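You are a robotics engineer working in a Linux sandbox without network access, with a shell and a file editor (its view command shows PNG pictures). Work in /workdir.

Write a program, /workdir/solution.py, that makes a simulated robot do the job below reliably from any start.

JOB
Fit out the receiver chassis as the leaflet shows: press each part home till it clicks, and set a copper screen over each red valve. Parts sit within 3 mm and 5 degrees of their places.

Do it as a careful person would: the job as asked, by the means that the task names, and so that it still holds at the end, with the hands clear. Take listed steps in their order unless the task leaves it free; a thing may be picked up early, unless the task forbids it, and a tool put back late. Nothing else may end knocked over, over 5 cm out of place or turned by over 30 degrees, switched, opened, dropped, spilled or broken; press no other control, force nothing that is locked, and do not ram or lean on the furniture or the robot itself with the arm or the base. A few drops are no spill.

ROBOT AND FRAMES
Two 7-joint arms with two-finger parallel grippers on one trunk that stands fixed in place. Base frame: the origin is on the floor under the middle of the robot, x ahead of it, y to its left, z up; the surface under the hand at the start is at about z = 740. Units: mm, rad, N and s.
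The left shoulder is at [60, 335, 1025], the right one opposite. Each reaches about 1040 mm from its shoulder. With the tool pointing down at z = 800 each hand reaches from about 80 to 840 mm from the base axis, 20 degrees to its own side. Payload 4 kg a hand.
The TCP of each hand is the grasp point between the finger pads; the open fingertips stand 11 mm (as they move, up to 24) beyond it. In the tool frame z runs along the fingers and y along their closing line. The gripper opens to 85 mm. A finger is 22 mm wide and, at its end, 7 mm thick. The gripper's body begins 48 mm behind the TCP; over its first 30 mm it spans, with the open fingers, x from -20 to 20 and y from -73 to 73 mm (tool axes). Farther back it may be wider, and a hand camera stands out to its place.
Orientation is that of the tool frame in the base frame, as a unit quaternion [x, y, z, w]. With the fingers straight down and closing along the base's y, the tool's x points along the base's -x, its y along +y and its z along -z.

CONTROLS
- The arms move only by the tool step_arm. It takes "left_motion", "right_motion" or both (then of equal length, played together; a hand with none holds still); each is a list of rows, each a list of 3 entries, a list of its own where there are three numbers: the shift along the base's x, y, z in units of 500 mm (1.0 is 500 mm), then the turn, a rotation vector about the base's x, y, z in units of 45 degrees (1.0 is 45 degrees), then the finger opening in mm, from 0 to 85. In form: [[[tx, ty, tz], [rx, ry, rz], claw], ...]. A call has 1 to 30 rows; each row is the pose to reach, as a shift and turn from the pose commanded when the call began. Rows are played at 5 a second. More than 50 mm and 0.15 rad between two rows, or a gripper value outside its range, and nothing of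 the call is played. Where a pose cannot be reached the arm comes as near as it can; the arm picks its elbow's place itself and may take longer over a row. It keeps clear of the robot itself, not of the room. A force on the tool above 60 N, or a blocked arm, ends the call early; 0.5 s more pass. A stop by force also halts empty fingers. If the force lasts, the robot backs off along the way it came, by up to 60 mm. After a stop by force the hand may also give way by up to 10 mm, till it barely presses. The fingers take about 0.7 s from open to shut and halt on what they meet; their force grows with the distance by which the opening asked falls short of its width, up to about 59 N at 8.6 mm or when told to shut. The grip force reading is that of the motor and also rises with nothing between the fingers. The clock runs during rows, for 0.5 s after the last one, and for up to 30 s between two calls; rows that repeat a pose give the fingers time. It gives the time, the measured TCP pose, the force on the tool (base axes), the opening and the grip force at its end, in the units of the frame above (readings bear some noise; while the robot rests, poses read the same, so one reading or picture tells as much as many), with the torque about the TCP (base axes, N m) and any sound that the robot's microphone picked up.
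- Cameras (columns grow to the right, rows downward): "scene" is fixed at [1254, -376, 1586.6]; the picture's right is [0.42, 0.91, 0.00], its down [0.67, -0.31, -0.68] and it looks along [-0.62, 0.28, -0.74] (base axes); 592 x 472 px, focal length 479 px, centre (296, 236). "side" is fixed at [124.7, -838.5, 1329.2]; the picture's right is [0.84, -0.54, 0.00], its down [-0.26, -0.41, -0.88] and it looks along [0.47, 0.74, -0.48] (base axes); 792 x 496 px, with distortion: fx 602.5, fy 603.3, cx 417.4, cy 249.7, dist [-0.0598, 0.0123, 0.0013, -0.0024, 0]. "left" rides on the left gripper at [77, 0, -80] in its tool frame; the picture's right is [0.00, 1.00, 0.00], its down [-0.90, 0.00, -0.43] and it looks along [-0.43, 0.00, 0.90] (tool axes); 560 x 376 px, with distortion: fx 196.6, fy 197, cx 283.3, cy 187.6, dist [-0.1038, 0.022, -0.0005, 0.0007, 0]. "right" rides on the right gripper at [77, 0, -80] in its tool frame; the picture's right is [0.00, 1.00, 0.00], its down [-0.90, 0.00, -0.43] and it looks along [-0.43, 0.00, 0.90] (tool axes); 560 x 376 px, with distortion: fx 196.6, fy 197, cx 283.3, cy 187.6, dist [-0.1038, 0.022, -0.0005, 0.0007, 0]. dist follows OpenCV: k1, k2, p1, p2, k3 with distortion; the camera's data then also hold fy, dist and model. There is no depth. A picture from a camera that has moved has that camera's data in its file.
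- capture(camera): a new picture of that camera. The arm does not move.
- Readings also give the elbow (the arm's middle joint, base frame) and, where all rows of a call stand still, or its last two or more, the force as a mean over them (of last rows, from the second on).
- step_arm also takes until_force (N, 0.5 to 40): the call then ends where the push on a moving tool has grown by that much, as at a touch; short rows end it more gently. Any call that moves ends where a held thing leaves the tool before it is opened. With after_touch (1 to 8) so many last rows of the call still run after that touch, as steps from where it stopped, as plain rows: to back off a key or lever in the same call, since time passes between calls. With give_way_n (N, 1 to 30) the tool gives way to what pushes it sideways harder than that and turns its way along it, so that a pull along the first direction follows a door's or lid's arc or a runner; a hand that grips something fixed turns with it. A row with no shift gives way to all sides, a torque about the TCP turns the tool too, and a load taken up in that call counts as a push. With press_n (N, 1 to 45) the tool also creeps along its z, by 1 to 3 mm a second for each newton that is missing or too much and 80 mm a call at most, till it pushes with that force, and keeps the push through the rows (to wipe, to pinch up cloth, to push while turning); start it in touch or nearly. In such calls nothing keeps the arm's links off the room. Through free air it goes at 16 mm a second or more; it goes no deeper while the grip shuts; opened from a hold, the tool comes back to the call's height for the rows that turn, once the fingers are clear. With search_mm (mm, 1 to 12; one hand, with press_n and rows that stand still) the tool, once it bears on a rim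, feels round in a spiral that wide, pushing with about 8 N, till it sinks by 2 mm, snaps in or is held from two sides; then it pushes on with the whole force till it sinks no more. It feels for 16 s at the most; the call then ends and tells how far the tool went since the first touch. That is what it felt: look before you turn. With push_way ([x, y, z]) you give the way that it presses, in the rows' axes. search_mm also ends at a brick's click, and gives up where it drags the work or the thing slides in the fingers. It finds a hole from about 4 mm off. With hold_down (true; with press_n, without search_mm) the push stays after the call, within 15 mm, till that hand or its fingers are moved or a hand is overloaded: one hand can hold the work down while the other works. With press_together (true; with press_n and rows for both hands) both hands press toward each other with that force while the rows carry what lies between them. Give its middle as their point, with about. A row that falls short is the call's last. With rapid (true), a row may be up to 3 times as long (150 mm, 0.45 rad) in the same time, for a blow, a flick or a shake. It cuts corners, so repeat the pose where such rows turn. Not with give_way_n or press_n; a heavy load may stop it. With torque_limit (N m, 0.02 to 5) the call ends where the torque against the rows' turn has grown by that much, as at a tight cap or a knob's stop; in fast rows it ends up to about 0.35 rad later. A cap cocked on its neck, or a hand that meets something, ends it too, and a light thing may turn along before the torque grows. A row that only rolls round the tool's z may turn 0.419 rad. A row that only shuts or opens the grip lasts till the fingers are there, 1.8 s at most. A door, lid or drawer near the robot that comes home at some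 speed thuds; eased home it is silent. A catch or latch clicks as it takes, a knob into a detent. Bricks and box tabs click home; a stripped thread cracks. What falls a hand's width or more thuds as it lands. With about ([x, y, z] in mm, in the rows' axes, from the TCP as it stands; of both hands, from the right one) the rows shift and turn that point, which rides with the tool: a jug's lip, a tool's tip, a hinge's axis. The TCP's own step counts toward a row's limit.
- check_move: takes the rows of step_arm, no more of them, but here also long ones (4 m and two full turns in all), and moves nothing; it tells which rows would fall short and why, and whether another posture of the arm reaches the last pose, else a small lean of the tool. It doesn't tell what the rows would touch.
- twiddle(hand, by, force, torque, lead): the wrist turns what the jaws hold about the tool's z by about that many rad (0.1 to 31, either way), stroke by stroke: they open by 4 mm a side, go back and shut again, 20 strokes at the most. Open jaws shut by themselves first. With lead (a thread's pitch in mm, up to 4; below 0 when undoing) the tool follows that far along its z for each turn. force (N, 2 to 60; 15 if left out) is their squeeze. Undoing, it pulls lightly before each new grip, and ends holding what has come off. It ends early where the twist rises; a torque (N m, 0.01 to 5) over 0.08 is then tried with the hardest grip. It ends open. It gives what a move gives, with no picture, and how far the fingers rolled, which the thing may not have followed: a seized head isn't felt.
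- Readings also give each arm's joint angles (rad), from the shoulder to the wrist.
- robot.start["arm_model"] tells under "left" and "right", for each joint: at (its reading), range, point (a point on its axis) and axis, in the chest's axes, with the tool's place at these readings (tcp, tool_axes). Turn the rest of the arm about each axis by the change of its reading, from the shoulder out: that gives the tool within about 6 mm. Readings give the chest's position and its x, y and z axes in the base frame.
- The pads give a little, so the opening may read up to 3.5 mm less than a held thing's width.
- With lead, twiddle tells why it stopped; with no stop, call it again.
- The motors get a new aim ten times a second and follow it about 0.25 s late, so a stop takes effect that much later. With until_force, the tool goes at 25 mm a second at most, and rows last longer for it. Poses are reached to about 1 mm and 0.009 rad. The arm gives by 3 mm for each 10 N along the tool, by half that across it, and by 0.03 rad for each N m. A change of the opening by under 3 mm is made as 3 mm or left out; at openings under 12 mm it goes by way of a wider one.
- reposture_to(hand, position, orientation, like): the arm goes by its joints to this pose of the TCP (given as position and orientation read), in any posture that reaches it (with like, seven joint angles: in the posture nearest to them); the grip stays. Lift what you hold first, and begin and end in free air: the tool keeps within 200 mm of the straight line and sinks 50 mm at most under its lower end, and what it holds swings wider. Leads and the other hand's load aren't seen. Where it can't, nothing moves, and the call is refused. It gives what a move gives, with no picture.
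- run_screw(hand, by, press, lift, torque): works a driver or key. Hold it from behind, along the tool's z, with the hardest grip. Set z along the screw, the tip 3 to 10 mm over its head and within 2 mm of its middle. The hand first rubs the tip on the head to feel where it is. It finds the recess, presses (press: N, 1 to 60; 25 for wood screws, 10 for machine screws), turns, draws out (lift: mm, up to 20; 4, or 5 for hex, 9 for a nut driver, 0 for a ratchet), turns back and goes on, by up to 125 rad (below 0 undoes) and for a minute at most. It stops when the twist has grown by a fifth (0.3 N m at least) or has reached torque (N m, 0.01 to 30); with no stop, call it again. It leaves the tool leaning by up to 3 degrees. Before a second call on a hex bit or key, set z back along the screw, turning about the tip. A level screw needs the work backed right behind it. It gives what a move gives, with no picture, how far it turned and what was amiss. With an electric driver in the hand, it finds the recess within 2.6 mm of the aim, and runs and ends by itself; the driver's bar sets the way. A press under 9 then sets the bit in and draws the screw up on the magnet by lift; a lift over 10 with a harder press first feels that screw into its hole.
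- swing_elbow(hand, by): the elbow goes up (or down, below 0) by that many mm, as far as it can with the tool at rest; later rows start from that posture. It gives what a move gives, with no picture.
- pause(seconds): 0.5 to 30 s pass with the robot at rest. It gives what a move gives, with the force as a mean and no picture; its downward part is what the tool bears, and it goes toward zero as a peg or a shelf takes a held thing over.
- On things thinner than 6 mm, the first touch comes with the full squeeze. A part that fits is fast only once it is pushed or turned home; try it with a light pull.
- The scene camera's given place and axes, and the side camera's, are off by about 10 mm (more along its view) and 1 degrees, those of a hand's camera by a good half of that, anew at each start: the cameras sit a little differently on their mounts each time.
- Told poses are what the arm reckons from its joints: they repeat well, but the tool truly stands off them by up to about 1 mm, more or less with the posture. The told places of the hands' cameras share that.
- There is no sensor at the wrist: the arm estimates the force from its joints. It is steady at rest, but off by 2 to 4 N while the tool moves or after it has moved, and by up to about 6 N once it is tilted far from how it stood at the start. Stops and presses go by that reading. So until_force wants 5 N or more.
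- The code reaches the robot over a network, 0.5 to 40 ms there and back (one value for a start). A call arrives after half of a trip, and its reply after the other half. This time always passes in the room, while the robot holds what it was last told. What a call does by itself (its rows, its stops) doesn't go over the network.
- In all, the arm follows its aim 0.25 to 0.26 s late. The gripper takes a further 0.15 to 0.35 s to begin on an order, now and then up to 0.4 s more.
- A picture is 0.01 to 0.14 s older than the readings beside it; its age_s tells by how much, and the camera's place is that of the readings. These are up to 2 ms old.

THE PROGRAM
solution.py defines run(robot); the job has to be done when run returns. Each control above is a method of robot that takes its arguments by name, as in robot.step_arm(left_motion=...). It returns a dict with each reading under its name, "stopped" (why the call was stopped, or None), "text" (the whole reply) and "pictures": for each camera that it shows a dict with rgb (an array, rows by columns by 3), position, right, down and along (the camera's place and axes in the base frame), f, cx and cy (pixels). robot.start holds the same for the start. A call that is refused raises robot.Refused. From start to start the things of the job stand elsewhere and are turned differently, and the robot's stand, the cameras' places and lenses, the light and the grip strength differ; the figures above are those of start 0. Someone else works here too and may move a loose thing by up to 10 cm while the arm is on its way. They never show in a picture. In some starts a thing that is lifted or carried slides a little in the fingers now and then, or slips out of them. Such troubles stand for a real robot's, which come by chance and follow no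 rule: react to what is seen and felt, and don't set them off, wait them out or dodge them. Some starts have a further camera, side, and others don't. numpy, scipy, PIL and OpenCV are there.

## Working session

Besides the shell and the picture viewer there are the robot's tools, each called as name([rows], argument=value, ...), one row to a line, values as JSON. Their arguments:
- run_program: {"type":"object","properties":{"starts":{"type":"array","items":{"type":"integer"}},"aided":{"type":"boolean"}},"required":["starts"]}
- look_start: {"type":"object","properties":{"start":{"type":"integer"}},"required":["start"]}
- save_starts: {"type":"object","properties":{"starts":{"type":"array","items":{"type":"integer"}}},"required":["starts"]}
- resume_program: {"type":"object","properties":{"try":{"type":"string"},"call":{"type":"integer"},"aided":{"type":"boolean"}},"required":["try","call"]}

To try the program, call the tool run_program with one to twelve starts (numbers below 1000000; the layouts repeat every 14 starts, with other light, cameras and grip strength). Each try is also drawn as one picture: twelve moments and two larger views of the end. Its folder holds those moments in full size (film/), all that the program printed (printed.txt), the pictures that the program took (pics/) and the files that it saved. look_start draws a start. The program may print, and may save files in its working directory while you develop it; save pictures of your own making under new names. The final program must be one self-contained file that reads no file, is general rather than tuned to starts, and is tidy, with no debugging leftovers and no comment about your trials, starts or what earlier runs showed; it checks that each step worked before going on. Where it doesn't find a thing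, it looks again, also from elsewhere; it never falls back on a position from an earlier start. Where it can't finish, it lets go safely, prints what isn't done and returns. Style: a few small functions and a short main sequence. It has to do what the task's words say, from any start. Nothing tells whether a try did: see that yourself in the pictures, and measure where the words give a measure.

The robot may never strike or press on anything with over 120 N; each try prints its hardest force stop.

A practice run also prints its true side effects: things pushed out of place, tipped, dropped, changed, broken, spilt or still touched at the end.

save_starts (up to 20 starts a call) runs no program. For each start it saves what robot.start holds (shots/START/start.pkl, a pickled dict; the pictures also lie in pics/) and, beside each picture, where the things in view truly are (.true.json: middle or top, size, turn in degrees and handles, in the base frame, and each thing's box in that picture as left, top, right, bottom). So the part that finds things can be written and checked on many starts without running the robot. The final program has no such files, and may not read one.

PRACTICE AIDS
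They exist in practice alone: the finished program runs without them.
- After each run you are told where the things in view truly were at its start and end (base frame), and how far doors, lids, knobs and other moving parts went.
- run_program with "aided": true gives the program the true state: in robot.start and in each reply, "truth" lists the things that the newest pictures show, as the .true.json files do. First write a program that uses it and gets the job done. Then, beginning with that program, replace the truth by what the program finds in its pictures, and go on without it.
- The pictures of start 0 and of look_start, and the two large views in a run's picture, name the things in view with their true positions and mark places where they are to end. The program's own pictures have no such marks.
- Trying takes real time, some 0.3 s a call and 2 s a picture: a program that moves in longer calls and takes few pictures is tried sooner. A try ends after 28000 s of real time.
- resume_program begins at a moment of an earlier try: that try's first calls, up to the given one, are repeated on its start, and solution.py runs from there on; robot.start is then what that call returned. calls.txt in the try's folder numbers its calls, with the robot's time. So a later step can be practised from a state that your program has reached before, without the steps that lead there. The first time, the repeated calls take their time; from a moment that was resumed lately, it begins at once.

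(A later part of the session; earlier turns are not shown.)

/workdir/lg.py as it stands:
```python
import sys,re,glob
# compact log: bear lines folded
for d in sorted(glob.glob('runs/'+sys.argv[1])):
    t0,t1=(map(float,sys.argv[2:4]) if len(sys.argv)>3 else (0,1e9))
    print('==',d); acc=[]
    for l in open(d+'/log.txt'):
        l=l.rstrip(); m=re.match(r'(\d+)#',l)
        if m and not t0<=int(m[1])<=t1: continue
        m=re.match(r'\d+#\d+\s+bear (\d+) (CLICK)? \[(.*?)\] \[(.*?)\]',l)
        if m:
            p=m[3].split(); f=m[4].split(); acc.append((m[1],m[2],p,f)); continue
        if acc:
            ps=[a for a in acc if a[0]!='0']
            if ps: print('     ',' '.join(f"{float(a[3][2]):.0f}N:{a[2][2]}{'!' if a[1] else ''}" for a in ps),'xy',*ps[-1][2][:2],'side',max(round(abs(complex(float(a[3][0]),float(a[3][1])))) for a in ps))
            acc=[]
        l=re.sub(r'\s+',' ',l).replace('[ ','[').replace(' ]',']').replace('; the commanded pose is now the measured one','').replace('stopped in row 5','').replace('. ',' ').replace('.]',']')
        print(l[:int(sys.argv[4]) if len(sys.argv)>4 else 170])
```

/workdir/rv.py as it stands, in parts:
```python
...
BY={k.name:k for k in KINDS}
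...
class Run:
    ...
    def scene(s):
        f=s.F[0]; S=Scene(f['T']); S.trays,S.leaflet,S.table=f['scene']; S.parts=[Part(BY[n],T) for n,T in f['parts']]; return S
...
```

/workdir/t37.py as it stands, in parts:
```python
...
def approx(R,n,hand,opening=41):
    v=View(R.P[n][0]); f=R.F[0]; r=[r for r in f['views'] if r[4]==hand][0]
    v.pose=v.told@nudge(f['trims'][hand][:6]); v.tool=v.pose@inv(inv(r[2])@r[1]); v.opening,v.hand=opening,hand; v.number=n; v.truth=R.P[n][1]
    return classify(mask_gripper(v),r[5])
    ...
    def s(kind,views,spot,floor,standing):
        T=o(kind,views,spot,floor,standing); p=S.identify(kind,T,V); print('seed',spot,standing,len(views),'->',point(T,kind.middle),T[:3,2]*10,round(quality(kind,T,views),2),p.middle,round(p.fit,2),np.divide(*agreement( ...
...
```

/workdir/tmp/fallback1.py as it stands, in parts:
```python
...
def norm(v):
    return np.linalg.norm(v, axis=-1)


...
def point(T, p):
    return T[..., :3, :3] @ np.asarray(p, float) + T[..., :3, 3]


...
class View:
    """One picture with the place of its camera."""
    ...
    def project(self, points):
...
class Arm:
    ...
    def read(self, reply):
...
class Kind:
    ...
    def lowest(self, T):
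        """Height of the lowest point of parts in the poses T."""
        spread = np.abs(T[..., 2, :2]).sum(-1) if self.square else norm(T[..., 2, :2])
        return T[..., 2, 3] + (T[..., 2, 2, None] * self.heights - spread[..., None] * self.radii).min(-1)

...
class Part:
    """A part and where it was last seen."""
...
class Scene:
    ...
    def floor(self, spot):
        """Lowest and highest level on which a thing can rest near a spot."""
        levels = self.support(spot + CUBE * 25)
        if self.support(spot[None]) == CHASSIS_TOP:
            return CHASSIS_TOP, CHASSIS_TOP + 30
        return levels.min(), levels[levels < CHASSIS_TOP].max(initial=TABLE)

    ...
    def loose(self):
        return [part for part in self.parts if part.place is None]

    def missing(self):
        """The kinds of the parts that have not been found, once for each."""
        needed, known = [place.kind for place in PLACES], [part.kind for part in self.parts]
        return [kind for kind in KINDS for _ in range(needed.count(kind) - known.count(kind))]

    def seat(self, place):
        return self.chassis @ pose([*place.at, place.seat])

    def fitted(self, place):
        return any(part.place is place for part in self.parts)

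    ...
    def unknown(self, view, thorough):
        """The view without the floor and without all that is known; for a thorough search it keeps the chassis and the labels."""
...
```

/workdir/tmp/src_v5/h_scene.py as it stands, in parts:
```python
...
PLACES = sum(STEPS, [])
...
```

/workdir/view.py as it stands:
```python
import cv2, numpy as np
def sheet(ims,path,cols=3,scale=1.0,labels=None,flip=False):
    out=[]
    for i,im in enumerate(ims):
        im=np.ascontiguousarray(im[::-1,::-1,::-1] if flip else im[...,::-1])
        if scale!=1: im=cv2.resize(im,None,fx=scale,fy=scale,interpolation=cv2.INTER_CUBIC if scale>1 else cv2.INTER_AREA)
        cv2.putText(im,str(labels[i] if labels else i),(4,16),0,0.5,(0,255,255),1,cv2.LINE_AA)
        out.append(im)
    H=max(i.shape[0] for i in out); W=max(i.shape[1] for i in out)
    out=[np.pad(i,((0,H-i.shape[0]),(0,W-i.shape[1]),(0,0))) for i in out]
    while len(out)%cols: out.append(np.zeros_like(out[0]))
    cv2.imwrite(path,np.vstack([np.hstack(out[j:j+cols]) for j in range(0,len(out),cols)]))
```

```bash
cd /workdir; python lg.py 022_start129 1630 1760 | cut -c1-200 | grep -v bear | head -30; cat src/b_camera.py; cat src/e_motion.py
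```

```text
== runs/022_start129
1635#827 close [-1.2 0.2 0.1] 0.09 q 0.82 0.90 | true [1.3 1.8 0] tilt 90
1641#830 width 30.0 [0.1 -0.5 -0.2] [-0.8 0.9 2.2]
1642#831 skim 7 5.78 35.00
1646#833 TEST DROP 0.09 [757.3 469.2 809.8] [-3.9 -11.7 11.6]
1649#835 MISHAP test drop
1652#837 near: green coil [760.5 458.5 809.7] [-9.6 2.7 0.9] 0.00 | true [12.5 41.5 -54.7] tilt 90
1652#837 looked 0 missing ['square can']
1676#854 everywhere; missing ['square can']
1676#854 green coil left fit [745 510.2 755] axis [-9.6 2.9 0] angle -30.00 [-12 0 52.2] 1.58
1715#863 close [-0.2 0.6 0] 0.01 q 0.82 0.85 | true [0.1 0.2 0] tilt 90
1721#866 width 29.7 [-0.5 0.3 -0.1] [-1.1 0.1 2.8]
1722#867 skim 11 6.16 35.00
1746#881 down [-0 0.3 1.9] [-0.7 -1 -0.3] [-0.5 1.3 2.5] 29.7
      6N:1.7 11N:1.6 17N:1.2 22N:0.9 26N:0.1! xy -1.1 0.6 side 4
1757#891 chassis [-0.5 2.2 -0] 2.26 49 173
from a_geometry import *
import copy
from scipy.ndimage import map_coordinates

# ------------------------------------------------------------------ pictures


class View:
    """One picture with the place of its camera."""

    def __init__(self, picture):
        self.rgb = np.ascontiguousarray(picture['rgb'], np.uint8)
        self.number = picture.get('number')  # dev
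        self.pose = self.told = pose(picture['position'], axes(picture['along'], picture['right']))
        self.focal = np.array([picture['f'], picture.get('fy', picture['f'])])
        self.centre = np.array([picture['cx'], picture['cy']]) - 0.5
        self.dist = picture.get('dist', np.zeros(5))
        self.size = np.array(self.rgb.shape[1::-1])
        self.clear = np.ones(self.rgb.shape[:2], np.uint8)

    @property
    def eye(self):
        return self.pose[:3, 3]

    def correct(self, trim):
        """Places a hand's camera by thirteen numbers: its offset on the mount, and the errors of the joints."""
        nominal = stray(self.hand, self.joints, trim[6:]) @ self.told
        self.pose, self.tool = nominal @ nudge(trim[:6]), nominal @ inv(self.mount)
        return self

    def project(self, points):
        local = (points - self.eye) @ self.pose[:3, :3]
        depth = np.maximum(local[..., 2], 0.2 * norm(local))
        x, y = local[..., 0] / depth, local[..., 1] / depth
        k1, k2, p1, p2, k3 = self.dist
        r2 = x * x + y * y
        gain = 1 + r2 * (k1 + r2 * (k2 + r2 * k3))
        return np.stack([x * gain + 2 * p1 * x * y + p2 * (r2 + 2 * x * x),
                         y * gain + 2 * p2 * x * y + p1 * (r2 + 2 * y * y)], -1) * self.focal + self.centre

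    def lookup(self, image, pixels):
        """Nearest values of an image; 0 outside it and where the gripper is in the way."""
        at = np.rint(pixels).astype(int)
        u, v = np.clip(at[..., 0], 0, self.size[0] - 1), np.clip(at[..., 1], 0, self.size[1] - 1)
        return image[v, u] * ((u == at[..., 0]) & (v == at[..., 1]) & (self.clear[v, u] > 0))

    def shows(self, points):
        return self.lookup(self.clear, self.project(points)) > 0

    def cover(self, image, points, value, rim=0):
        """Paints the outline of a convex body into an image."""
        hull = cv2.convexHull(np.clip(self.project(points), -4000, 4000).round().astype(np.int32))
        cv2.fillConvexPoly(image, hull, value)
        if rim:
            cv2.polylines(image, [hull], True, value, 2 * rim)

    def without(self, bodies):
        """A copy in which these convex bodies are masked."""
        view = copy.copy(self)
        view.clear = self.clear.copy()
        for corners in bodies:
            if self.shows(corners).any():
                self.cover(view.clear, corners, 0, rim=1)
        return view

    def rays(self):
        """Directions of view on a grid of every fourth pixel."""
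        pixels = grid(np.arange(1.5, self.size[1], 4), np.arange(1.5, self.size[0], 4))[:, ::-1]
        flat = cv2.undistortPoints(((pixels - self.centre) / self.focal)[:, None], np.eye(3), np.array(self.dist, float))[:, 0]
        return (np.c_[flat, np.ones(len(flat))] @ self.pose[:3, :3].T).reshape(self.size[1] // 4, -1, 3)

    def across(self, points, tangents, outward):
        """Pixels of edge points, and the unit normals of those edges in the picture."""
        pixels = self.project(points)
        normals = unit(self.project(points + 0.1 * tangents) - pixels)[:, ::-1] * [1, -1]
        side = ((self.project(points + 0.1 * outward) - pixels) * normals).sum(-1)
        return pixels, normals * np.where(side < 0, -1, 1)[:, None]


def scan(image, pixels, normals, steps):
    """Values of an image along a short line through each pixel."""
    at = pixels[:, None] + steps[:, None] * normals[:, None]
    return map_coordinates(image, [at[..., 1], at[..., 0]], order=1, mode='nearest')


def peaks(response, steps):
    """Place and height of each row's highest value; height 0 where that is no true peak."""
    rows, k = np.arange(len(response)), np.clip(response.argmax(1), 1, len(steps) - 2)
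    before, top, after = response[rows, k - 1], response[rows, k], response[rows, k + 1]
    shift = np.clip(0.5 * (before - after) / np.minimum(before - 2 * top + after, -1e-6), -1, 1)
    return steps[k] + shift * (steps[1] - steps[0]), top * (top >= np.maximum(before, after))


def solve(misses, prior):
    """The six numbers that keep both lists of misses small; outliers in the first list count for little."""
    def linear(function):
        at = function(np.zeros(6))
        return at, np.array([function(step) - at for step in np.eye(6) * 0.01]).T * 100
    (r, J), (p, P), x = linear(misses), linear(prior), np.zeros(6)
    for scale in (3, 2, 1.2, 0.8, 0.6, 0.6):
        weighted = J.T / (1 + ((r + J @ x) / scale) ** 2)
        x = -np.linalg.solve(weighted @ J + P.T @ P + 0.02 * np.eye(6), weighted @ r + P.T @ p)
    return x


def nudge(x):
    """Small motion from three shifts in mm and three turns in hundredths of a radian."""
    return pose(x[:3], turn(np.asarray(x[3:6]) / 100))
from d_arm import *

# ------------------------------------------------------ obstacles and travel
# An obstacle is an upright prism: x, y, yaw, half length, half width, corner radius, top, slope of the top.

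SWIVELS = np.array([-0.3, 0.1, 0.5, 0.9, 1.3])
LONGEST_REACH = 726.


def prism(T, x, y, top, half=(0, 0), radius=0., slope=0.):
    """An obstacle given in the level frame T."""
    at = point(T, [x, y, top])
    return [at[0], at[1], heading(T[:3, 0]), *half, radius, at[2], slope]


def distances(points, prisms):
    """Signed distance from each point to each prism."""
    x, y, yaw, half_x, half_y, radius, top, slope = np.asarray(prisms, np.float32).T
    px, py, pz = np.moveaxis(np.asarray(points, np.float32)[..., None, :], -1, 0)
    u, v = (px - x) * np.cos(yaw) + (py - y) * np.sin(yaw), (py - y) * np.cos(yaw) - (px - x) * np.sin(yaw)
    a, b = np.abs(u) - half_x, np.abs(v) - half_y
    beside = np.sqrt(np.maximum(a, 0) ** 2 + np.maximum(b, 0) ** 2) + np.minimum(np.maximum(a, b), 0) - radius
    above = (pz - top - slope * np.clip(u, -half_x, half_x)) / np.sqrt(1 + slope ** 2)
    return np.sqrt(np.maximum(beside, 0) ** 2 + np.maximum(above, 0) ** 2) + np.minimum(np.maximum(beside, above), 0)


def gaps_to(T, balls, prisms, enough=40.):
    """For each prism, its least gap to the balls as each of the poses T carries them."""
    centres = apply(T.reshape(-1, 4, 4), balls[:, :3])
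    gaps = np.full((len(prisms), len(centres)), enough)
    for gap, obstacle in zip(gaps, np.asarray(prisms)):
        extent = np.hypot(obstacle[3], obstacle[4]) + obstacle[5] + enough + balls[:, 3]
        near = ((centres[..., 2] < obstacle[6] + abs(obstacle[7]) * obstacle[3] + enough + balls[:, 3])
                & (np.abs(centres[..., 0] - obstacle[0]) < extent) & (np.abs(centres[..., 1] - obstacle[1]) < extent))
        rows, columns = np.nonzero(near)
        np.minimum.at(gap, rows, distances(centres[rows, columns], [obstacle])[:, 0] - balls[columns, 3])
    return gaps.reshape((len(prisms),) + T.shape[:-2])


def clearance(T, balls, prisms, enough=40.):
    return gaps_to(T, balls, prisms, enough).min(0)


def postures(hand, T, lift=0.):
    """Joint angles for each pose and swivel that serve up to lift mm higher, and their cost (inf: none)."""
    T = T[..., None, :, :]
    low, high = inverse(hand, T, SWIVELS), inverse(hand, raised(T, lift), SWIVELS)
    reach = np.maximum(*[norm(point(P, [0, 0, -HAND]) - shoulder(hand)) for P in (T, raised(T, lift))])
    room = np.minimum(joint_room(low), joint_room(high))
    cost = (np.maximum(0.45 - room, 0) * 6 + np.maximum(reach - 705, 0) * 0.05 + np.abs(SWIVELS - 0.5) * 0.4)
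    return high, np.where((room > 0.17) & (reach < LONGEST_REACH) & (np.abs(high - low).max(-1) < 0.9), cost, np.inf)


def route_is_free(hand, route, balls, prisms, margin=20):
    """Whether the hand keeps well clear of all things, or at least gains room as it leaves the ends of the route."""
    path = np.vstack([np.linspace(a, b, 40) for a, b in zip(route, route[1:])])
    tools = forward(hand, path)
    gaps, tcp = gaps_to(tools, balls, prisms), tools[:, :3, 3]
    needed = np.min([gaps[:, [k]] - 2 + 0.1 * np.maximum(norm(tcp - tcp[k]) - 40, 0) for k in (0, -1)], 0)
    return joint_room(path[1:]).min() > min(0, joint_room(path[0])) and (gaps > np.minimum(needed, margin)).all()


def routes(start, end):
    """Ways through joint space, the lowest first."""
    yield [start, end]
    for lift in (0.08, 0.16, 0.28, 0.45):
        for fold in (0., 0.5):
            up = np.array([0, -lift - fold / 2, 0, fold, 0, 0, 0])
            yield [start, (start + end) / 2 + up, end]
            yield [start, start + up, end + up, end]


def thinned(hand, path, slack):
    """The stops of a joint path that are needed to keep the tool near it."""
    shortcut = forward(hand, np.linspace(path[0], path[-1], 100))[:, :3, 3]
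    misses = norm(forward(hand, path)[:, None, :3, 3] - shortcut).min(1)
    k = misses.argmax()
    return [path[0], path[-1]] if misses[k] < slack else thinned(hand, path[:k + 1], slack)[:-1] + thinned(hand, path[k:], slack)


def low_route(hand, start, end, inward, balls, prisms):
    """A way from above the start to above the end, first of all inward, and no higher than need be; None if there is none."""
    share, lifts = np.linspace(0, 1, 41)[:, None], np.arange(-80, 250, 5.)
    line = start + share * (end - start)
    tools = forward(hand, line)
    tcp = tools[:, :3, 3]
    tcp[:] = tcp[0] + share * (tcp[-1] - tcp[0]) + inward * (1 - share) * (1 - np.exp(-12 * share))
    reach = point(raised(tools, 40), [0, 0, -HAND]) - shoulder(hand)
    tcp -= unit(reach * [1, 1, 0]) * 1.1 * np.maximum(norm(reach) - max(700, *norm(reach[[0, -1]])), 0)[:, None]
    along = np.r_[0, np.cumsum(norm(np.diff(tcp[:, :2], axis=0)) + 2)]
    bottom = (apply(tools, balls[:, :3])[..., 2] - balls[:, 3]).min(1)
    clear = clearance(raised(tools[:, None], lifts), balls, prisms, 15.) > 14
    lift = np.maximum(lifts[clear.argmax(1)], np.minimum(TABLE + 45, bottom[0] + 0.6 * along) - bottom)
    lift[[0, -1]] = np.maximum(lift[[0, -1]], 0)
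    height = (tcp[:, 2] + lift - 1.2 * np.maximum(np.abs(along - along[:, None]) - 10, 0)).max(1)
    tcp[:, 2] = np.minimum(np.maximum.accumulate(height), np.maximum.accumulate(height[::-1])[::-1])
    path = np.array([polish(hand, tool, joints) for tool, joints in zip(tools, line)])
    if clear.any(1).all() and norm(forward(hand, path)[:, :3, 3] - tcp).max() < 3 and np.abs(np.diff(path, axis=0)).max() < 0.5:
        ways = thinned(hand, path, 8), thinned(hand, path, 3)
        return next((route for route in ways if route_is_free(hand, route, balls, prisms, 6)), None)
    return None


def follow(arm, route, goal):
    """Goes along a route through joint space; False if that was stopped or refused."""
    arm.stopped = None
    return all(arm.swing(via) for via in route[1:-1]) and arm.swing(route[-1], goal)


def travel(arm, choices, balls, prisms):
    """Takes the hand through free air to the first choice (tool pose, joints) that it can get to; False if to none."""
    for goal, joints in choices:
        route = next((route for route in routes(arm.joints, polish(arm.hand, goal, joints))
                      if route_is_free(arm.hand, route, balls, prisms)), None)
        note('  no route', goal[:3, 3]) if route is None else None  # dev
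        if route and follow(arm, route, goal):
            return True
        if route and arm.stopped:
            break
    return False


def easiest(tools, joints, cost):
    """The choices of tool pose and joints that cost least."""
    return [(tools[k], joints[k, s]) for k, s in zip(*np.unravel_index(np.argsort(cost, None)[:5], cost.shape)) if cost[k, s] < np.inf]


def go_look(arm, spot, distance, prisms, yaw=None, slant=0):
    """A picture of a spot from as near to the slant (0: straight above) as the arm can get; None if it cannot get near."""
    outward = heading(spot - shoulder(arm.hand))
    roll, lean, side = grid(np.radians([-50, -25, 0, 25, 50]) if yaw is None else [yaw], np.radians(np.arange(0, 50, 8)),
                            np.radians([0, -60, 60])).T
    along = level(outward + side) * np.sin(lean)[:, None] - UP * np.cos(lean)[:, None]
    cameras = pose(spot - distance * along, axes(along, level(outward + roll - np.pi / 2)))
    tools = cameras @ inv(arm.mount)
    balls = gripper_balls(arm.claw)
    joints, cost = postures(arm.hand, tools)
    cost = cost + 0.5 * np.abs(joints - arm.joints).max(-1) + 4 * np.abs(lean - np.radians(slant))[:, None]
    cost[clearance(tools, balls, prisms) < 15] = np.inf
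    return arm.look() if travel(arm, easiest(tools, joints, cost), balls, prisms) else None


def rest_pose(hand):
    return pose([300, 480 * SIDE[hand], 1040], axes([0.35, 0.2 * SIDE[hand], -1], [1, 0, 0]))


def park(arm, prisms):
    goal = rest_pose(arm.hand)
    if norm(arm.pose[:3, 3] - goal[:3, 3]) < 20:
        return True
    tools = goal @ pose(R=turn_z(np.radians([0, 60, -60, 110, -110])))
    joints, cost = postures(arm.hand, tools)
    return travel(arm, easiest(tools, joints, cost + np.abs(joints - arm.joints).max(-1)), gripper_balls(arm.claw), prisms)
```

```bash
cd /workdir; grep -c "no route" runs/022*/log.txt runs/019*/log.txt; grep -h "looked" runs/022*/log.txt runs/019*/log.txt | awk '{print $3}' | sort | uniq -c; awk -F'#' '$1>=1640 && $1<=1680' runs/022_start129/log.txt | cut -c1-200; cat src/d_arm.py
```

```text
runs/022_start129/log.txt:0
runs/022_start131/log.txt:0
runs/022_start132/log.txt:8
runs/022_start133/log.txt:0
runs/019_start126/log.txt:0
runs/019_start127/log.txt:0
runs/019_start128/log.txt:0
runs/019_start138/log.txt:0
     21 0
      2 1
     12 2
    121 3
1641#830   width 30.0 [ 0.1 -0.5 -0.2] [-0.8  0.9  2.2]
1642#831   skim 7 5.78 35.00
1646#833   TEST DROP 0.09 [757.3 469.2 809.8] [ -3.9 -11.7  11.6]
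1649#835   MISHAP test drop
1652#837   near: green coil [760.5 458.5 809.7] [-9.6  2.7  0.9] 0.00 | true [ 12.5  41.5 -54.7] tilt 90
1652#837   looked 0 missing ['square can']
1676#854 everywhere; missing ['square can']
1676#854 green coil left fit [745.  510.2 755. ] axis [-9.6  2.9  0. ] angle -30.00 [-12.    0.   52.2] 1.58
from c_chassis import *

# ---------------------------------------------------------------------- arms

CUBE = grid([-1, 1], [-1, 1], [-1, 1])
WRIST_BALLS = np.array([[0, 0, -100, 37], [0, 0, -135, 40], [0, 0, -170, 40], [0, 0, -205, 40], [0, 0, -240, 42],
                        [0, 0, -275, 48], [0, 0, -310, 50], [84, 0, -97, 23], [52, 0, -118, 16], [-42, 0, -105, 20],
                        [57, -38, -157, 20], [57, 0, -157, 20], [57, 38, -157, 20]], float)


def fingertip(opening):
    """How far the fingertips stand beyond the TCP."""
    return np.sqrt(57.5 ** 2 - (opening / 2 - 5.5) ** 2) - 32.8


def gripper_links(opening):
    """The palm and the links of both fingers, each as rows of balls (x, y, z, radius) in the tool frame."""
    y, z = opening / 2, fingertip(opening)
    pad = np.r_[grid([-10.5, 0, 10.5], [y + 0.5, y + 6.5], [z - 0.5], [0.5]),
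                grid([-7.5, 0, 7.5], [y + 3.5], z - np.array([5, 12, 20, 30]), [3.5])]
    knuckle, pin = grid([-13, 0, 13], [y + 7.5], [z - 44.5], [7]), grid([-6, 6], [y + 25.5], [z - 51], [8])
    back = np.r_[grid([-5, 5], [y + 9], z - np.array([11, 21, 31]), [4]), grid([-5, 5], [y + 16], [z - 40], [8]), pin]
    outer = np.r_[pin, grid([0], [40 + 0.25 * opening], [-58], [13]), grid([0], [49 + 0.13 * opening], [-80], [14])]
    inner = np.r_[knuckle, grid([-11, 11], [y / 2 + 10], [z / 2 - 62], [9])]
    fingers = [link * [1, side, 1, 1] for link in (pad, back, outer, inner) for side in (1, -1)]
    return fingers + [grid([-6, 6], [-22, 0, 22], [-68], [21])]


def gripper_balls(opening):
    return np.vstack(gripper_links(opening) + [WRIST_BALLS])


class Arm:
    """One arm with its latest readings, its commanded pose and its camera."""

    def __init__(self, robot, hand):
        self.robot, self.hand, self.clicked, self.carrying = robot, hand, False, False
        self.trim, self.mounts, self.wood = np.zeros(13), [], None
        self.read(robot.start)
        self.aim, self.claw = self.pose, min(float(self.width), 85.)
        self.mount = inv(self.told) @ View(robot.start['pictures'][hand]).told

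    def read(self, reply):
        def value(name):
            return np.array(reply[f'{self.hand}_{name}'], float)
        self.told = pose(value('position'), Rotation.from_quat(value('orientation')).as_matrix())
        self.joints, self.force, self.width = value('joint angles'), value('wrist_force'), value('grip_width')
        self.pose, self.stopped = stray(self.hand, self.joints, self.trim[6:]) @ self.told, reply['stopped']
        heard = str(reply.get('heard'))
        if 'snap' in heard or 'pop' in heard:
            self.clicked = heard.rfind('snap') > heard.rfind('pop')

    @property
    def loaded(self):
        return self.width > self.claw + 3

    def move(self, goal=None, claw=None, step=45., rest=0, **options):
        """A straight move; False if it was stopped."""
        goal = self.aim if goal is None else goal
        self.claw = self.claw if claw is None else float(claw)
        shift = goal[:3, 3] - self.aim[:3, 3]
        twist = Rotation.from_matrix(goal[:3, :3] @ self.aim[:3, :3].T).as_rotvec()
        count = int(max(min(norm(shift) / step, 29 - rest), norm(shift) / 48, norm(twist) / 0.14)) + 1
        shares = np.minimum(np.arange(1, count + rest + 1) / count, 1)
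        rows = [[list(s * shift / 500), list(s * twist * 4 / np.pi), self.claw] for s in shares]
        self.read(self.robot.step_arm(**{self.hand + '_motion': rows}, **options))
        self.aim = self.pose if self.stopped or 'press_n' in options else goal
        return not self.stopped

    def swing(self, joints, goal=None, splits=4):
        """A move along the straight line in joint space, in short legs; False if it was stopped or refused."""
        path = forward(self.hand, np.linspace(self.joints, joints, 9))
        goal, tcp = path[-1] if goal is None else goal, path[:, :3, 3]
        far = (np.abs(joints - self.joints) * [1, 1, 1, 1, 0.7, 0.7, 0.2]).max()
        bow, sag = norm(tcp - np.linspace(tcp[0], tcp[-1], 9)).max(), tcp[[0, -1], 2].min() - tcp[:, 2].min()
        if splits == 0 or (far < 1.1 and bow < 110 and sag < 30):
            told = inv(stray(self.hand, joints, self.trim[6:])) @ goal
            try:
                self.read(self.robot.reposture_to(hand=self.hand, position=list(told[:3, 3]), like=list(joints),
                                                  orientation=list(Rotation.from_matrix(told[:3, :3]).as_quat())))
                self.aim = self.pose if self.stopped else goal
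                return not self.stopped
            except self.robot.Refused:
                if splits == 0 or far < 0.3:
                    return False
        return self.swing((self.joints + joints) / 2, None, splits - 1) and self.swing(joints, goal, splits - 1)

    def look(self):
        """A picture of the hand's camera."""
        view = View(self.robot.capture(camera=self.hand)['pictures'][self.hand])
        self.mounts.append(inv(self.told) @ view.told)
        self.mount = np.median(self.mounts, 0)
        view.hand, view.joints, view.mount, view.opening = self.hand, self.joints, self.mount, float(self.width)
        return mask_gripper(view.correct(self.trim))


def mask_gripper(view):
    view.clear[:] = 1
    for link in gripper_links(view.opening):
        corners = (link[:, None, :3] + link[:, None, 3:] * CUBE * 0.75).reshape(-1, 3)
        view.cover(view.clear, apply(view.tool, corners), 0, rim=2)
    return view
```

```bash
cd /workdir; cat > pv.py <<'EOF'
# pictures of a run between two times, optionally cropped round a point
from rv import *
def pv(R,t0,t1,c=None,w=70,size=280,cols=6,maxn=24):
    ims=[];lab=[]
    for n,(p,tr) in enumerate(R.P):
        if t0<=p['t']<=t1:
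            v=View(p)
            if c is None: ims.append(v.rgb)
            else:
                u=v.project(np.array(c,float))
                if not (0<u[0]<560 and 0<u[1]<376): continue
                im=cv2.getRectSubPix(v.rgb,(2*w,2*w),tuple(map(float,u))); ims.append(cv2.resize(im,(size,size),interpolation=cv2.INTER_CUBIC))
            lab.append(f"{n} t{p['t']:.0f}")
    sheet(ims[:maxn],'tmp/a.png',min(cols,len(ims)),labels=lab[:maxn])
if __name__=='__main__':
    R=Run(sys.argv[1]); a=list(map(float,sys.argv[2:]))
    pv(R,a[0],a[1],a[2:5] if len(a)>2 else None,cols=3 if len(a)==2 else 6)
    for n,(p,tr) in enumerate(R.P):
        if a[0]<=p['t']<=a[1] and tr: last=tr
    for t in last:
        if 'can' in t['name']: print(t)
EOF
python pv.py 022_start129 1040 1050
```

```text
{'name': 'square filter can', 'centre': [670.0, 324.0, 782.0], 'size': [32.0, 32.0, 68.0], 'yaw': -89.0, 'tilt': 0, 'foot_top_z': [748.0, 816.0]}
{'name': 'square filter can', 'centre': [639.0, -72.0, 813.0], 'size': [32.0, 32.0, 68.0], 'yaw': -81.0, 'tilt': 77, 'foot_top_z': [784.0, 843.0]}
```

View /workdir/tmp/a.png

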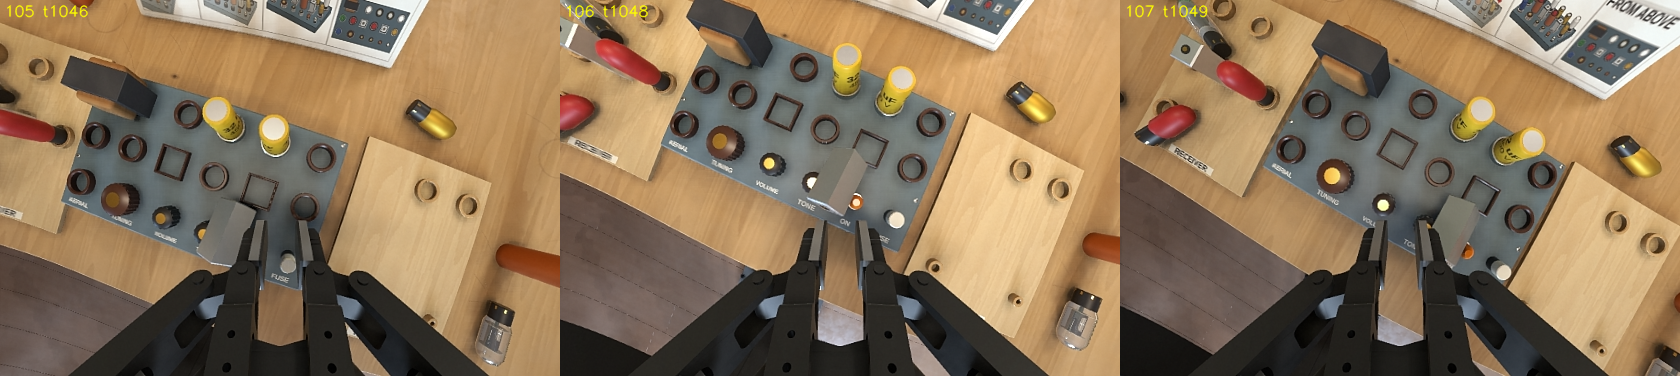

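```bash
cd /workdir; cat src/f_colours.py; python lg.py 022_start131 925 1000 | cut -c1-200 | grep -v bear | head -20;  python lg.py 022_start132 1130 1700 | cut -c1-200 | grep -v bear | head -70; python lg.py 022_start133 1640 1700 | cut -c1-200 | grep -v bear | head -20
```

```text
from e_motion import *

# ------------------------------------------------------------------- colours
# Features: log red/green, log blue/green and log brightness, each relative to the table's wood.
# A row holds a colour's three means, three spreads and three correlations.

COLOURS = {
    'wood':   [-0.01, 0.03, 0.02, 0.03, 0.06, 0.17, -0.66, -0.28, -0.04],
    'tray':   [-0.09, 0.10, 0.20, 0.03, 0.03, 0.17, -0.49, -0.40, 0.25],
    'paint':  [-0.37, 0.44, -0.11, 0.04, 0.03, 0.23, -0.54, -0.05, 0.06],
    'black':  [-0.15, 0.27, -0.92, 0.09, 0.15, 0.35, -0.89, -0.54, 0.39],
    'brown':  [0.07, 0.16, -0.82, 0.11, 0.14, 0.39, -0.74, -0.79, 0.83],
    'red':    [0.81, 0.29, -0.48, 0.15, 0.12, 0.28, -0.25, -0.39, 0.71],
    'green':  [-0.88, -0.08, -0.47, 0.08, 0.09, 0.24, 0.22, -0.03, 0.66],
    'blue':   [-0.62, 0.92, -0.32, 0.06, 0.05, 0.23, -0.72, 0.02, -0.02],
    'yellow': [-0.06, -0.65, 0.06, 0.04, 0.22, 0.22, -0.69, -0.52, 0.32],
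    'gold':   [0.01, -0.64, -0.13, 0.06, 0.13, 0.26, -0.83, -0.69, 0.54],
    'brass':  [0.01, -0.42, -0.24, 0.08, 0.18, 0.34, -0.80, -0.66, 0.55],
    'copper': [0.46, -0.39, -0.65, 0.13, 0.20, 0.34, -0.60, -0.65, 0.21],
    'orange': [0.35, -0.67, -0.12, 0.06, 0.32, 0.19, -0.81, -0.69, 0.50],
    'white':  [-0.23, 0.35, 0.40, 0.04, 0.05, 0.22, -0.70, -0.43, 0.34],
    'glass':  [-0.19, 0.33, -0.14, 0.05, 0.06, 0.20, -0.78, 0.13, -0.20],
    'metal':  [-0.22, 0.37, 0.15, 0.04, 0.05, 0.42, -0.60, -0.65, 0.65],
}
COLOUR_INDEX = {name: k for k, name in enumerate(list(COLOURS) + ['any'])}
ANY = COLOUR_INDEX['any']


def features(rgb):
    logs = np.log(rgb + np.float32(6))
    return np.stack([logs[..., 0] - logs[..., 1], logs[..., 2] - logs[..., 1], np.log(rgb.mean(-1, dtype=np.float32) + 6)], -1)


def wood_tone(views, chassis):
    """The features of the bare table in one camera's pictures."""
    spots = apply(chassis, grid(np.arange(-200, 300, 15), np.arange(-640, 641, 15), [TABLE - CHASSIS_TOP]))
    tones = np.vstack([features(view.rgb[tuple(view.project(spots[view.shows(spots)]).round().astype(int).T[::-1])])
                       for view in views])
    tones = tones[tones[:, 0] - tones[:, 1] > 0.3]
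    return np.median(tones[tones[:, 0] > np.median(tones[:, 0])], 0)


def spot_chassis(views):
    """Rough pose of the blue-grey rectangle with wood around it."""
    cell, xs, ys = 8., np.arange(-150, 1250, 8.), np.arange(-1100, 1100, 8.)
    cells = grid(xs, ys, [CHASSIS_TOP - 5]).reshape(len(xs), len(ys), 3)
    paint, wood = np.zeros((2,) + cells.shape[:2], np.float32)
    for view in views:
        picture, pixels = features(cv2.blur(np.float32(view.rgb), (3, 3))), view.project(cells)
        tones = np.stack([view.lookup(picture[..., k], pixels) for k in range(3)], -1)
        warmth = (tones[..., 0] - tones[..., 1]) * (tones[..., 2] > 4.2)
        off = tones - np.median(tones[warmth >= np.percentile(warmth[tones[..., 2] > 0], 88)], 0)
        paint += (norm(off[..., :2] - COLOURS['paint'][:2]) < 0.16) & (np.abs(off[..., 2] + 0.2) < 0.5)
        wood += (norm(off[..., :2] - COLOURS['tray'][:2]) < 0.17) & (np.abs(off[..., 2]) < 0.6)
    window = grid(np.arange(-32, 33) * cell, np.arange(-32, 33) * cell, [0]).reshape(65, 65, 3)
    best = (-np.inf,)
    for yaw in np.radians(np.arange(-90, 90, 3)):
        outside = (np.abs(window @ turn_z(yaw))[..., :2] - CHASSIS_HALF).max(-1)
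        inner, border = (outside < 0) * 1., ((outside > 0) & (outside < 45)) * 1.
        score = np.maximum(cv2.filter2D(paint - wood, -1, inner / inner.sum()), 0) * cv2.filter2D(wood, -1, border / border.sum())
        i, j = np.unravel_index(score.argmax(), score.shape)
        best = max(best, (score[i, j], xs[i], ys[j], yaw))
    return on_table(*best[1:], CHASSIS_TOP) @ pose(-CHASSIS_MIDDLE)


def classify(view, wood):
    """Gives the view, for each colour, the chance (0 to 255) that a pixel has it."""
    tones = features(cv2.GaussianBlur(np.float32(view.rgb), (0, 0), 0.6)).reshape(-1, 3) - wood.astype(np.float32)
    odds = np.full((len(COLOUR_INDEX), len(tones)), 0.3, np.float32)
    for k, (*mean, a, b, c, ab, ac, bc) in enumerate(COLOURS.values()):
        root = np.linalg.cholesky(np.outer([a, b, c], [a, b, c]) * [[1, ab, ac], [ab, 1, bc], [ac, bc, 1]])
        off = (tones - np.float32(mean)) @ np.float32(inv(root).T)
        odds[k] = 1 / np.linalg.det(root) / (1 + np.einsum('ij,ij->i', off, off) / 9) ** 6
    odds[[[COLOUR_INDEX['white']], [COLOUR_INDEX['metal']]], view.rgb.min(-1).ravel() > 235] = 1e4
    rivalry = np.float32([1 if name in ('wood', 'tray', 'paint', 'any') else 0.15 for name in COLOUR_INDEX])
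    rivals = rivalry @ odds
    view.chances = np.array([np.uint8(255 * own / (rivals + (1 - weight) * own)).reshape(view.clear.shape)
                             for own, weight in zip(odds, rivalry)])
    view.wood = wood  # dev
    return view
== runs/022_start131
931#497 close [-0.9 -0.5 -0.1] 0.00 q 0.74 0.72 | true [-0.1 0.8 0.7] tilt 0
937#500 width 32.0 [0.4 0.4 -0.1] [0.8 0.1 1]
938#501 skim 6 46.55 35.00
943#504 TEST DROP 0.15 [631.7 319 911.2] [7.2 -52.1 0.4]
946#506 MISHAP test drop
956#516 near: red valve [607 331.4 766.5] [-5 8.6 -1.2] 0.87 | true [-0 -0.4 0.5] tilt 97
956#516 looked 3 missing ['square can']
991#531 everywhere; missing ['square can']
== runs/022_start132
1137#593 close [0.1 0.4 -0.1] 0.00 q 0.77 0.80 | true [-0.2 -0 0.7] tilt 0
1143#596 width 32.0 [0 0.1 0.1] [-0.2 -1.3 -0.2]
1144#597 skim 6 4.88 35.00
1156#606 down [-0.1 -0.1 5.1] [0.9 0.4 1.2] [-2.6 0.1 -2.2] 32.0
      4N:1.5 9N:1.4 11N:1.4 17N:1.3 23N:1.2 27N:-0.1! xy -0.4 -0.7 side 3
1168#617 chassis [0.2 0.1 -0] 0.27 264 266
1168#617 seat 1 tilt [0.1 -0.3] q 0.91 | true [-0.3 -0.1 0.8] tilt 0
1168#617 square can left fit [615.5 365.3 781.4] axis [0 0 10] angle 15.00 [-1.1 0 47.9] 0.37
1189#627 close [-0.4 0.1 -0.1] 0.00 q 0.62 0.56 | true [-0.1 -0.4 0.7] tilt 0
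1195#630 width 32.0 [0.6 0.4 -0.2] [-0.6 -0.2 3.4]
1196#631 skim 6 47.64 35.00
1202#634 STOP reposture_to stopped (left hand): the held thing left the tool [-0.155, 0.792, -0.585, 1.333, 0.705, 1.232, -1.96] [0.099, 0.82, -0.62, 1.278, 0.724, 1.175,
1202#634 MISHAP real slip
1204#636 no route [566 80.4 923.6]
1204#636 no route [566 80.4 923.6]
1204#636 no route [566 80.4 923.6]
1204#636 no route [562.3 95.2 923.6]
1204#636 no route [562.3 95.2 923.6]
1213#642 near: square can [613.9 191.9 800] [1.5 -9.9 -0] 0.56 | true [-4.9 -0.9 5] tilt 90
1213#642 looked 2 missing []
1213#642 square can right fit [613.9 191.9 800] axis [1.5 -9.9 -0] angle -60.00 [-13.1 0 61.9] 3.50
1244#654 close [0.5 -0.1 0] 0.52 q 0.66 0.81 | true [-5.4 -0.8 5] tilt 90
1250#657 width 32.0 [-3.8 -0.6 -0.7] [-6.8 -3.8 -1.2]
1251#658 skim 5 11.81 35.00
1266#666 down [-0.4 1.1 10.6] [-1.1 -1.8 -0.5] [-3.8 -0.1 -2.9] 32.0
      6N:10.3 12N:10.3 xy -0.4 -0.3 side 2
1286#670 search [-0.9 2.4 9.2] [-1.7 -5.4 2.3] None
      8N:9.3 15N:9.2 22N:9.2 27N:8.9 32N:7.4 35N:5. 36N:1.3 37N:-2.8 xy -0.6 12.4 side 15
1312#687 down [0.9 0.1 -4.6] [-0.6 -0.9 0.7] [-1.5 0.9 0.1] 0.0
      2N:-9. xy -0.9 -1.1 side 1
1324#695 down [0.5 0.7 -4.2] [0.5 -0.7 0.2] [0.2 -0.5 1.8] 0.0
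      -0N:-9.5 xy -1.1 -1.1 side 0
1329#699 MISHAP the part did not click
1350#710 chassis [0.5 0.1 0] 1.14 767 880
1356#716 near: square can [639.2 -7.1 809.8] [-1.3 9.9 0.6] 0.72 | true [-1.2 0.1 -0.8] tilt 95
1356#716 looked 3 missing []
1356#716 square can left fit [639.2 -7.1 809.8] axis [-1.3 9.9 0.6] angle 60.00 [-13.1 0 56.9] 1.89
1380#724 close [-0.6 1.3 -0.4] 0.10 q 0.85 0.86 | true [-0.6 -1.2 -0.4] tilt 95
1386#727 width 32.0 [-0.6 -0 -0.2] [2 1.3 1.3]
1387#728 skim 4 7.58 35.00
1400#735 down [-0.9 -0.6 18.5] [-0.1 -1.5 -3.3] [-1.6 3.4 8.9] 32.0
      3N:18.3 9N:18.1 12N:18. xy -2.2 -0.3 side 3
1420#740 search [-6.1 -2.2 17.3] [-2.8 4.3 13.2] None
      10N:18.3 14N:18.1 20N:17.8 26N:17.5 32N:17.4 37N:17. 40N:16.4 40N:14.2 40N:12.8 41N:10.5 41N:9. xy -5.2 0.6 side 6
1450#754 search [-9.2 0.4 9.5] [-0.3 -1.2 10.7] None
      7N:10.1 13N:9.7 18N:9.2 22N:9.1 29N:8.3 33N:6.1 33N:-2.6 xy -14.7 0.3 side 14
1476#770 down [-0.2 0.1 7] [-0.4 -0.5 -0.4] [1.3 1.3 4.4] 0.0
      5N:6.9 10N:6.8 17N:6.9 21N:7. 26N:6.9 32N:6.9 37N:6.9 xy -1.4 0.5 side 4
1484#778 STOP step_arm stopped in row 2 (left hand): the arm was blocked [0.415, 0.932, -0.517, 1.066, 0.686, 1.052, -0.998] [0.417, 0.927, -0.506, 1.073, 0.679, 1.044, -
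      1N:7.3 5N:7.1 12N:7. 17N:6.9 23N:6.9 27N:6.9 33N:6.9 39N:6.8 xy -2.3 0.9 side 6
1492#786 STOP step_arm stopped in row 2 (left hand): the arm was blocked [0.419, 0.902, -0.487, 1.136, 0.695, 0.977, -1.035] [0.422, 0.892, -0.475, 1.152, 0.691, 0.958, -
      1N:7.2 xy -1.7 1.3 side 3
1503#793 down [-0.5 0.1 7] [0.2 0.7 -1.1] [-0.9 -0.7 3.7] 0.0
      4N:6.9 10N:6.9 16N:6.9 21N:7. 27N:6.9 32N:6.9 37N:6.9 xy -1.5 0.5 side 4
1511#801 STOP step_arm stopped in row 2 (left hand): the arm was blocked [0.419, 0.932, -0.504, 1.061, 0.67, 1.054, -0.984] [0.421, 0.927, -0.496, 1.066, 0.661, 1.045, -0
      -2N:7.4 4N:7.1 11N:7. 16N:7. 22N:7. 27N:6.9 32N:6.9 37N:6.7 xy -2.2 1.7 side 5
1519#809 STOP step_arm stopped in row 2 (left hand): the arm was blocked [0.415, 0.901, -0.48, 1.136, 0.677, 0.97, -1.012] [0.419, 0.894, -0.469, 1.141, 0.672, 0.962, -1.
      -0N:7.4 xy -0.8 1.6 side 2
1523#812 MISHAP the part did not click
1544#823 chassis [0.4 0.3 0] 1.07 912 991
1550#829 looked 3 missing ['square can']
1580#843 everywhere; missing ['square can']
1624#860 everywhere; missing ['square can']
1651#869 everywhere; missing ['square can']
1677#880 everywhere; missing ['square can']
1677#880 NO MOVE square can []
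== runs/022_start133
1644#839 close [0.2 3.8 -0.2] 0.01 q 0.69 0.73 | true [0 -3.3 0.7] tilt 0
1651#842 width 32.0 [-0.6 -0.3 -0.3] [1.3 0.2 2.7]
1652#843 skim 7 30.00 35.00
1660#849 TEST DROP 0.69 [638.9 -20 931.1] [-0.5 -46.6 0]
1663#851 MISHAP test drop
1675#860 looked 3 missing ['square can']
```

```bash
cd /workdir; cat > slips.py <<'EOF'
import glob,re
for d in sorted(glob.glob('runs/*/log.txt')):
    L=open(d).read().split('\n'); k=None; n=0; out=[]
    for i,l in enumerate(L):
        m=re.match(r'(\d+)#\d+ ([a-z ]+) (left|right) (fit|detour)',l)
        if m: k=m[2]+' '+m[4]
        m=re.match(r'(\d+)#(\d+)\s+width',l)
        if m: t0=int(m[1]); c0=int(m[2]); n+=1
        m=re.match(r'(\d+)#(\d+)\s+STOP (\w+).*left the tool',l)
        if m:
            nx=[x for x in L[i+1:i+25] if 'looked' in x or 'HEARD' in x][:1]
            out.append(f"    {k} +{int(m[1])-t0}s call+{int(m[2])-c0} {m[3]} {nx[0][-40:] if nx else ''}")
    print(d,n,'grasps'); print('\n'.join(out)) if out else None
EOF
python slips.py
```

```text
runs/007_start0/log.txt 0 grasps
runs/007_start14/log.txt 0 grasps
runs/007_start28/log.txt 0 grasps
runs/007_start42/log.txt 0 grasps
runs/007_start56/log.txt 0 grasps
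runs/007_start70/log.txt 0 grasps
runs/007_start84/log.txt 0 grasps
runs/007_start98/log.txt 0 grasps
runs/009_start0/log.txt 23 grasps
runs/009_start1/log.txt 27 grasps
    lamp fit +2s call+1 step_arm 434#219 HEARD thud, thud, thud, thud
runs/009_start105/log.txt 23 grasps
    copper screen fit +5s call+4 reposture_to 1577#834 HEARD thud
runs/011_start112/log.txt 6 grasps
runs/011_start113/log.txt 12 grasps
    square can fit +7s call+4 reposture_to 65#418   looked 3 missing ['square can']
runs/011_start114/log.txt 0 grasps
runs/011_start115/log.txt 11 grasps
runs/012_start116/log.txt 4 grasps
runs/012_start117/log.txt 6 grasps
    clear valve fit +3s call+2 step_arm 398#201   looked 3 missing []
runs/012_start118/log.txt 5 grasps
    lamp fit +35s call+22 step_arm 234#118   looked 3 missing []
runs/012_start119/log.txt 4 grasps
runs/012_start120/log.txt 4 grasps
runs/012_start121/log.txt 5 grasps
runs/013_start122/log.txt 22 grasps
runs/013_start123/log.txt 37 grasps
    fuse detour +12s call+6 step_arm 299#137 HEARD thud, thud
    capacitor detour +3s call+2 step_arm 1026#466   looked 3 missing []
    capacitor fit +4s call+3 reposture_to 1058#478 HEARD thud
runs/013_start124/log.txt 0 grasps
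runs/013_start125/log.txt 23 grasps
    clear valve fit +2s call+2 step_arm 1339#695   looked 3 missing []
runs/017_start123/log.txt 0 grasps
runs/019_start126/log.txt 23 grasps
runs/019_start127/log.txt 23 grasps
    square can fit +6s call+4 reposture_to 30#307   looked 3 missing ['square can']
    copper screen fit +4s call+3 reposture_to 952#559   looked 3 missing []
runs/019_start128/log.txt 22 grasps
    blue coil fit +3s call+2 step_arm 769#459   looked 3 missing []
runs/019_start138/log.txt 28 grasps
    fuse detour +6s call+4 reposture_to 352#190   looked 3 missing []
runs/022_start129/log.txt 32 grasps
runs/022_start131/log.txt 37 grasps
runs/022_start132/log.txt 41 grasps
    square can fit +7s call+4 reposture_to 1213#642   looked 2 missing []
    copper screen fit +5s call+3 reposture_to 2468#1282   looked 3 missing []
    copper screen fit +5s call+4 reposture_to 2502#1303   looked 2 missing []
    copper screen fit +5s call+3 reposture_to 2594#1353   looked 3 missing []
runs/022_start133/log.txt 45 grasps
```

```bash
cd /workdir; cat > sa.py <<'EOF'
# the scene of a recorded run at a time, rebuilt from its log
from rv import *
from t37 import approx
import re
def scene_at(R,t):
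    S=R.scene(); vec=lambda s:np.array([float(a) for a in s.split()]); cur=None
    ev=[(f['t'],1,f) for f in R.F if f['tag'] in('again','seat') and f['t']<t]
    for l in open(R.dir+'/log.txt'):
        m=re.match(r'(\d+)#\d+ ([a-z ]+) (left|right) (fit|detour) \[(.*?)\]',l)
        if m and int(m[1])<t: ev.append((int(m[1])+0.6,2,m))
    for tt,k,e in sorted(ev,key=lambda e:e[:2]):
        if k==2:
            c=[p for p in S.loose() if p.kind.name==e[2]]
            if c:
                p=min(c,key=lambda p:norm(p.middle-vec(e[5])))
                if norm(p.middle-vec(e[5]))<40 or len([q for q in S.parts if q.kind is p.kind])>=[pl.kind for pl in PLACES].count(p.kind): S.parts.remove(p)
        elif e['tag']=='seat':
            kind=BY[e['kind']]; pl=min([p for p in PLACES if p.kind is kind],key=lambda p:norm(S.seat(p)[:3,3]-e['seat'][:3,3]))
            if not S.fitted(pl): p=Part(kind,S.seat(pl)); p.place=pl; S.parts.append(p)
        else:
            kind=BY[e['kind']]; p=Part(kind,e['T'])
            if kind.lowest(p.pose)<S.floor(p.middle)[1]+6 and kind in S.missing(): S.parts.append(p)
    return S
def views_at(R,t0,t1):
    return [approx(R,n,p['hand'],p['width']) for n,(p,tr) in enumerate(R.P) if t0<=p['t']<=t1]
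EOF
cat > t41.py <<'EOF'
from sa import *
ims=[]
for name,t0,t1,c in [('022_start129',1040,1050,(639,-72,813)),('022_start131',946,957,None),('022_start132',1202,1214,None),('022_start132',1523,1551,None),('022_start133',1663,1676,None)]:
    R=Run(name); V=views_at(R,t0,t1)[-3:]; S=scene_at(R,t0)
    cans=[t for v in V for t in v.truth if 'can' in t['name'] and t['tilt']>5]; t=cans[-1]; print(name,t,point(inv(S.chassis),np.array(t['centre'])),[k.name for k in S.missing()])
    c=np.array(t['centre'])
    row=[[],[]]
    for v in V:
        u=tuple(map(float,v.project(c))); cr=lambda a:cv2.resize(cv2.getRectSubPix(a,(120,120),u),(240,240),interpolation=cv2.INTER_CUBIC)
        row[0].append(cr(v.rgb)); row[1].append(cr(np.dstack([v.chances[COLOUR_INDEX['metal']],v.chances[COLOUR_INDEX['glass']],S.unknown(v,True).clear*120])))
    z=[np.zeros((240,240,3),np.uint8)]*(3-len(V)); ims+=row[0]+z+row[1]+z
    del R
sheet(ims,'tmp/a.png',6,labels=['']*len(ims))
EOF
export OMP_NUM_THREADS=1 OPENBLAS_NUM_THREADS=1; python t41.py
```

```text
022_start129 {'name': 'square filter can', 'centre': [639.0, -72.0, 813.0], 'size': [32.0, 32.0, 68.0], 'yaw': -81.0, 'tilt': 77, 'foot_top_z': [784.0, 843.0]} [-52.5 -70.4  29. ] ['square can']
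022_start131 {'name': 'square filter can', 'centre': [672.0, 254.0, 761.0], 'size': [32.0, 32.0, 68.0], 'yaw': -95.0, 'tilt': 91, 'foot_top_z': [740.0, 783.0]} [ 29.6 204.3 -23. ] ['square can']
022_start132 {'name': 'square filter can', 'centre': [609.0, 191.0, 805.0], 'size': [32.0, 32.0, 68.0], 'yaw': -171.0, 'tilt': 90, 'foot_top_z': [784.0, 826.0]} [-33.2 141.   21. ] ['gold valve', 'square can']
022_start132 {'name': 'square filter can', 'centre': [640.0, -40.0, 821.0], 'size': [32.0, 32.0, 68.0], 'yaw': -1.0, 'tilt': 159, 'foot_top_z': [783.0, 858.0]} [ -2.3 -90.1  37. ] ['gold valve', 'square can']
022_start133 {'name': 'square filter can', 'centre': [595.0, -84.0, 808.0], 'size': [32.0, 32.0, 68.0], 'yaw': 61.0, 'tilt': 87, 'foot_top_z': [784.0, 832.0]} [-46.9 -33.8  24. ] ['square can']
```

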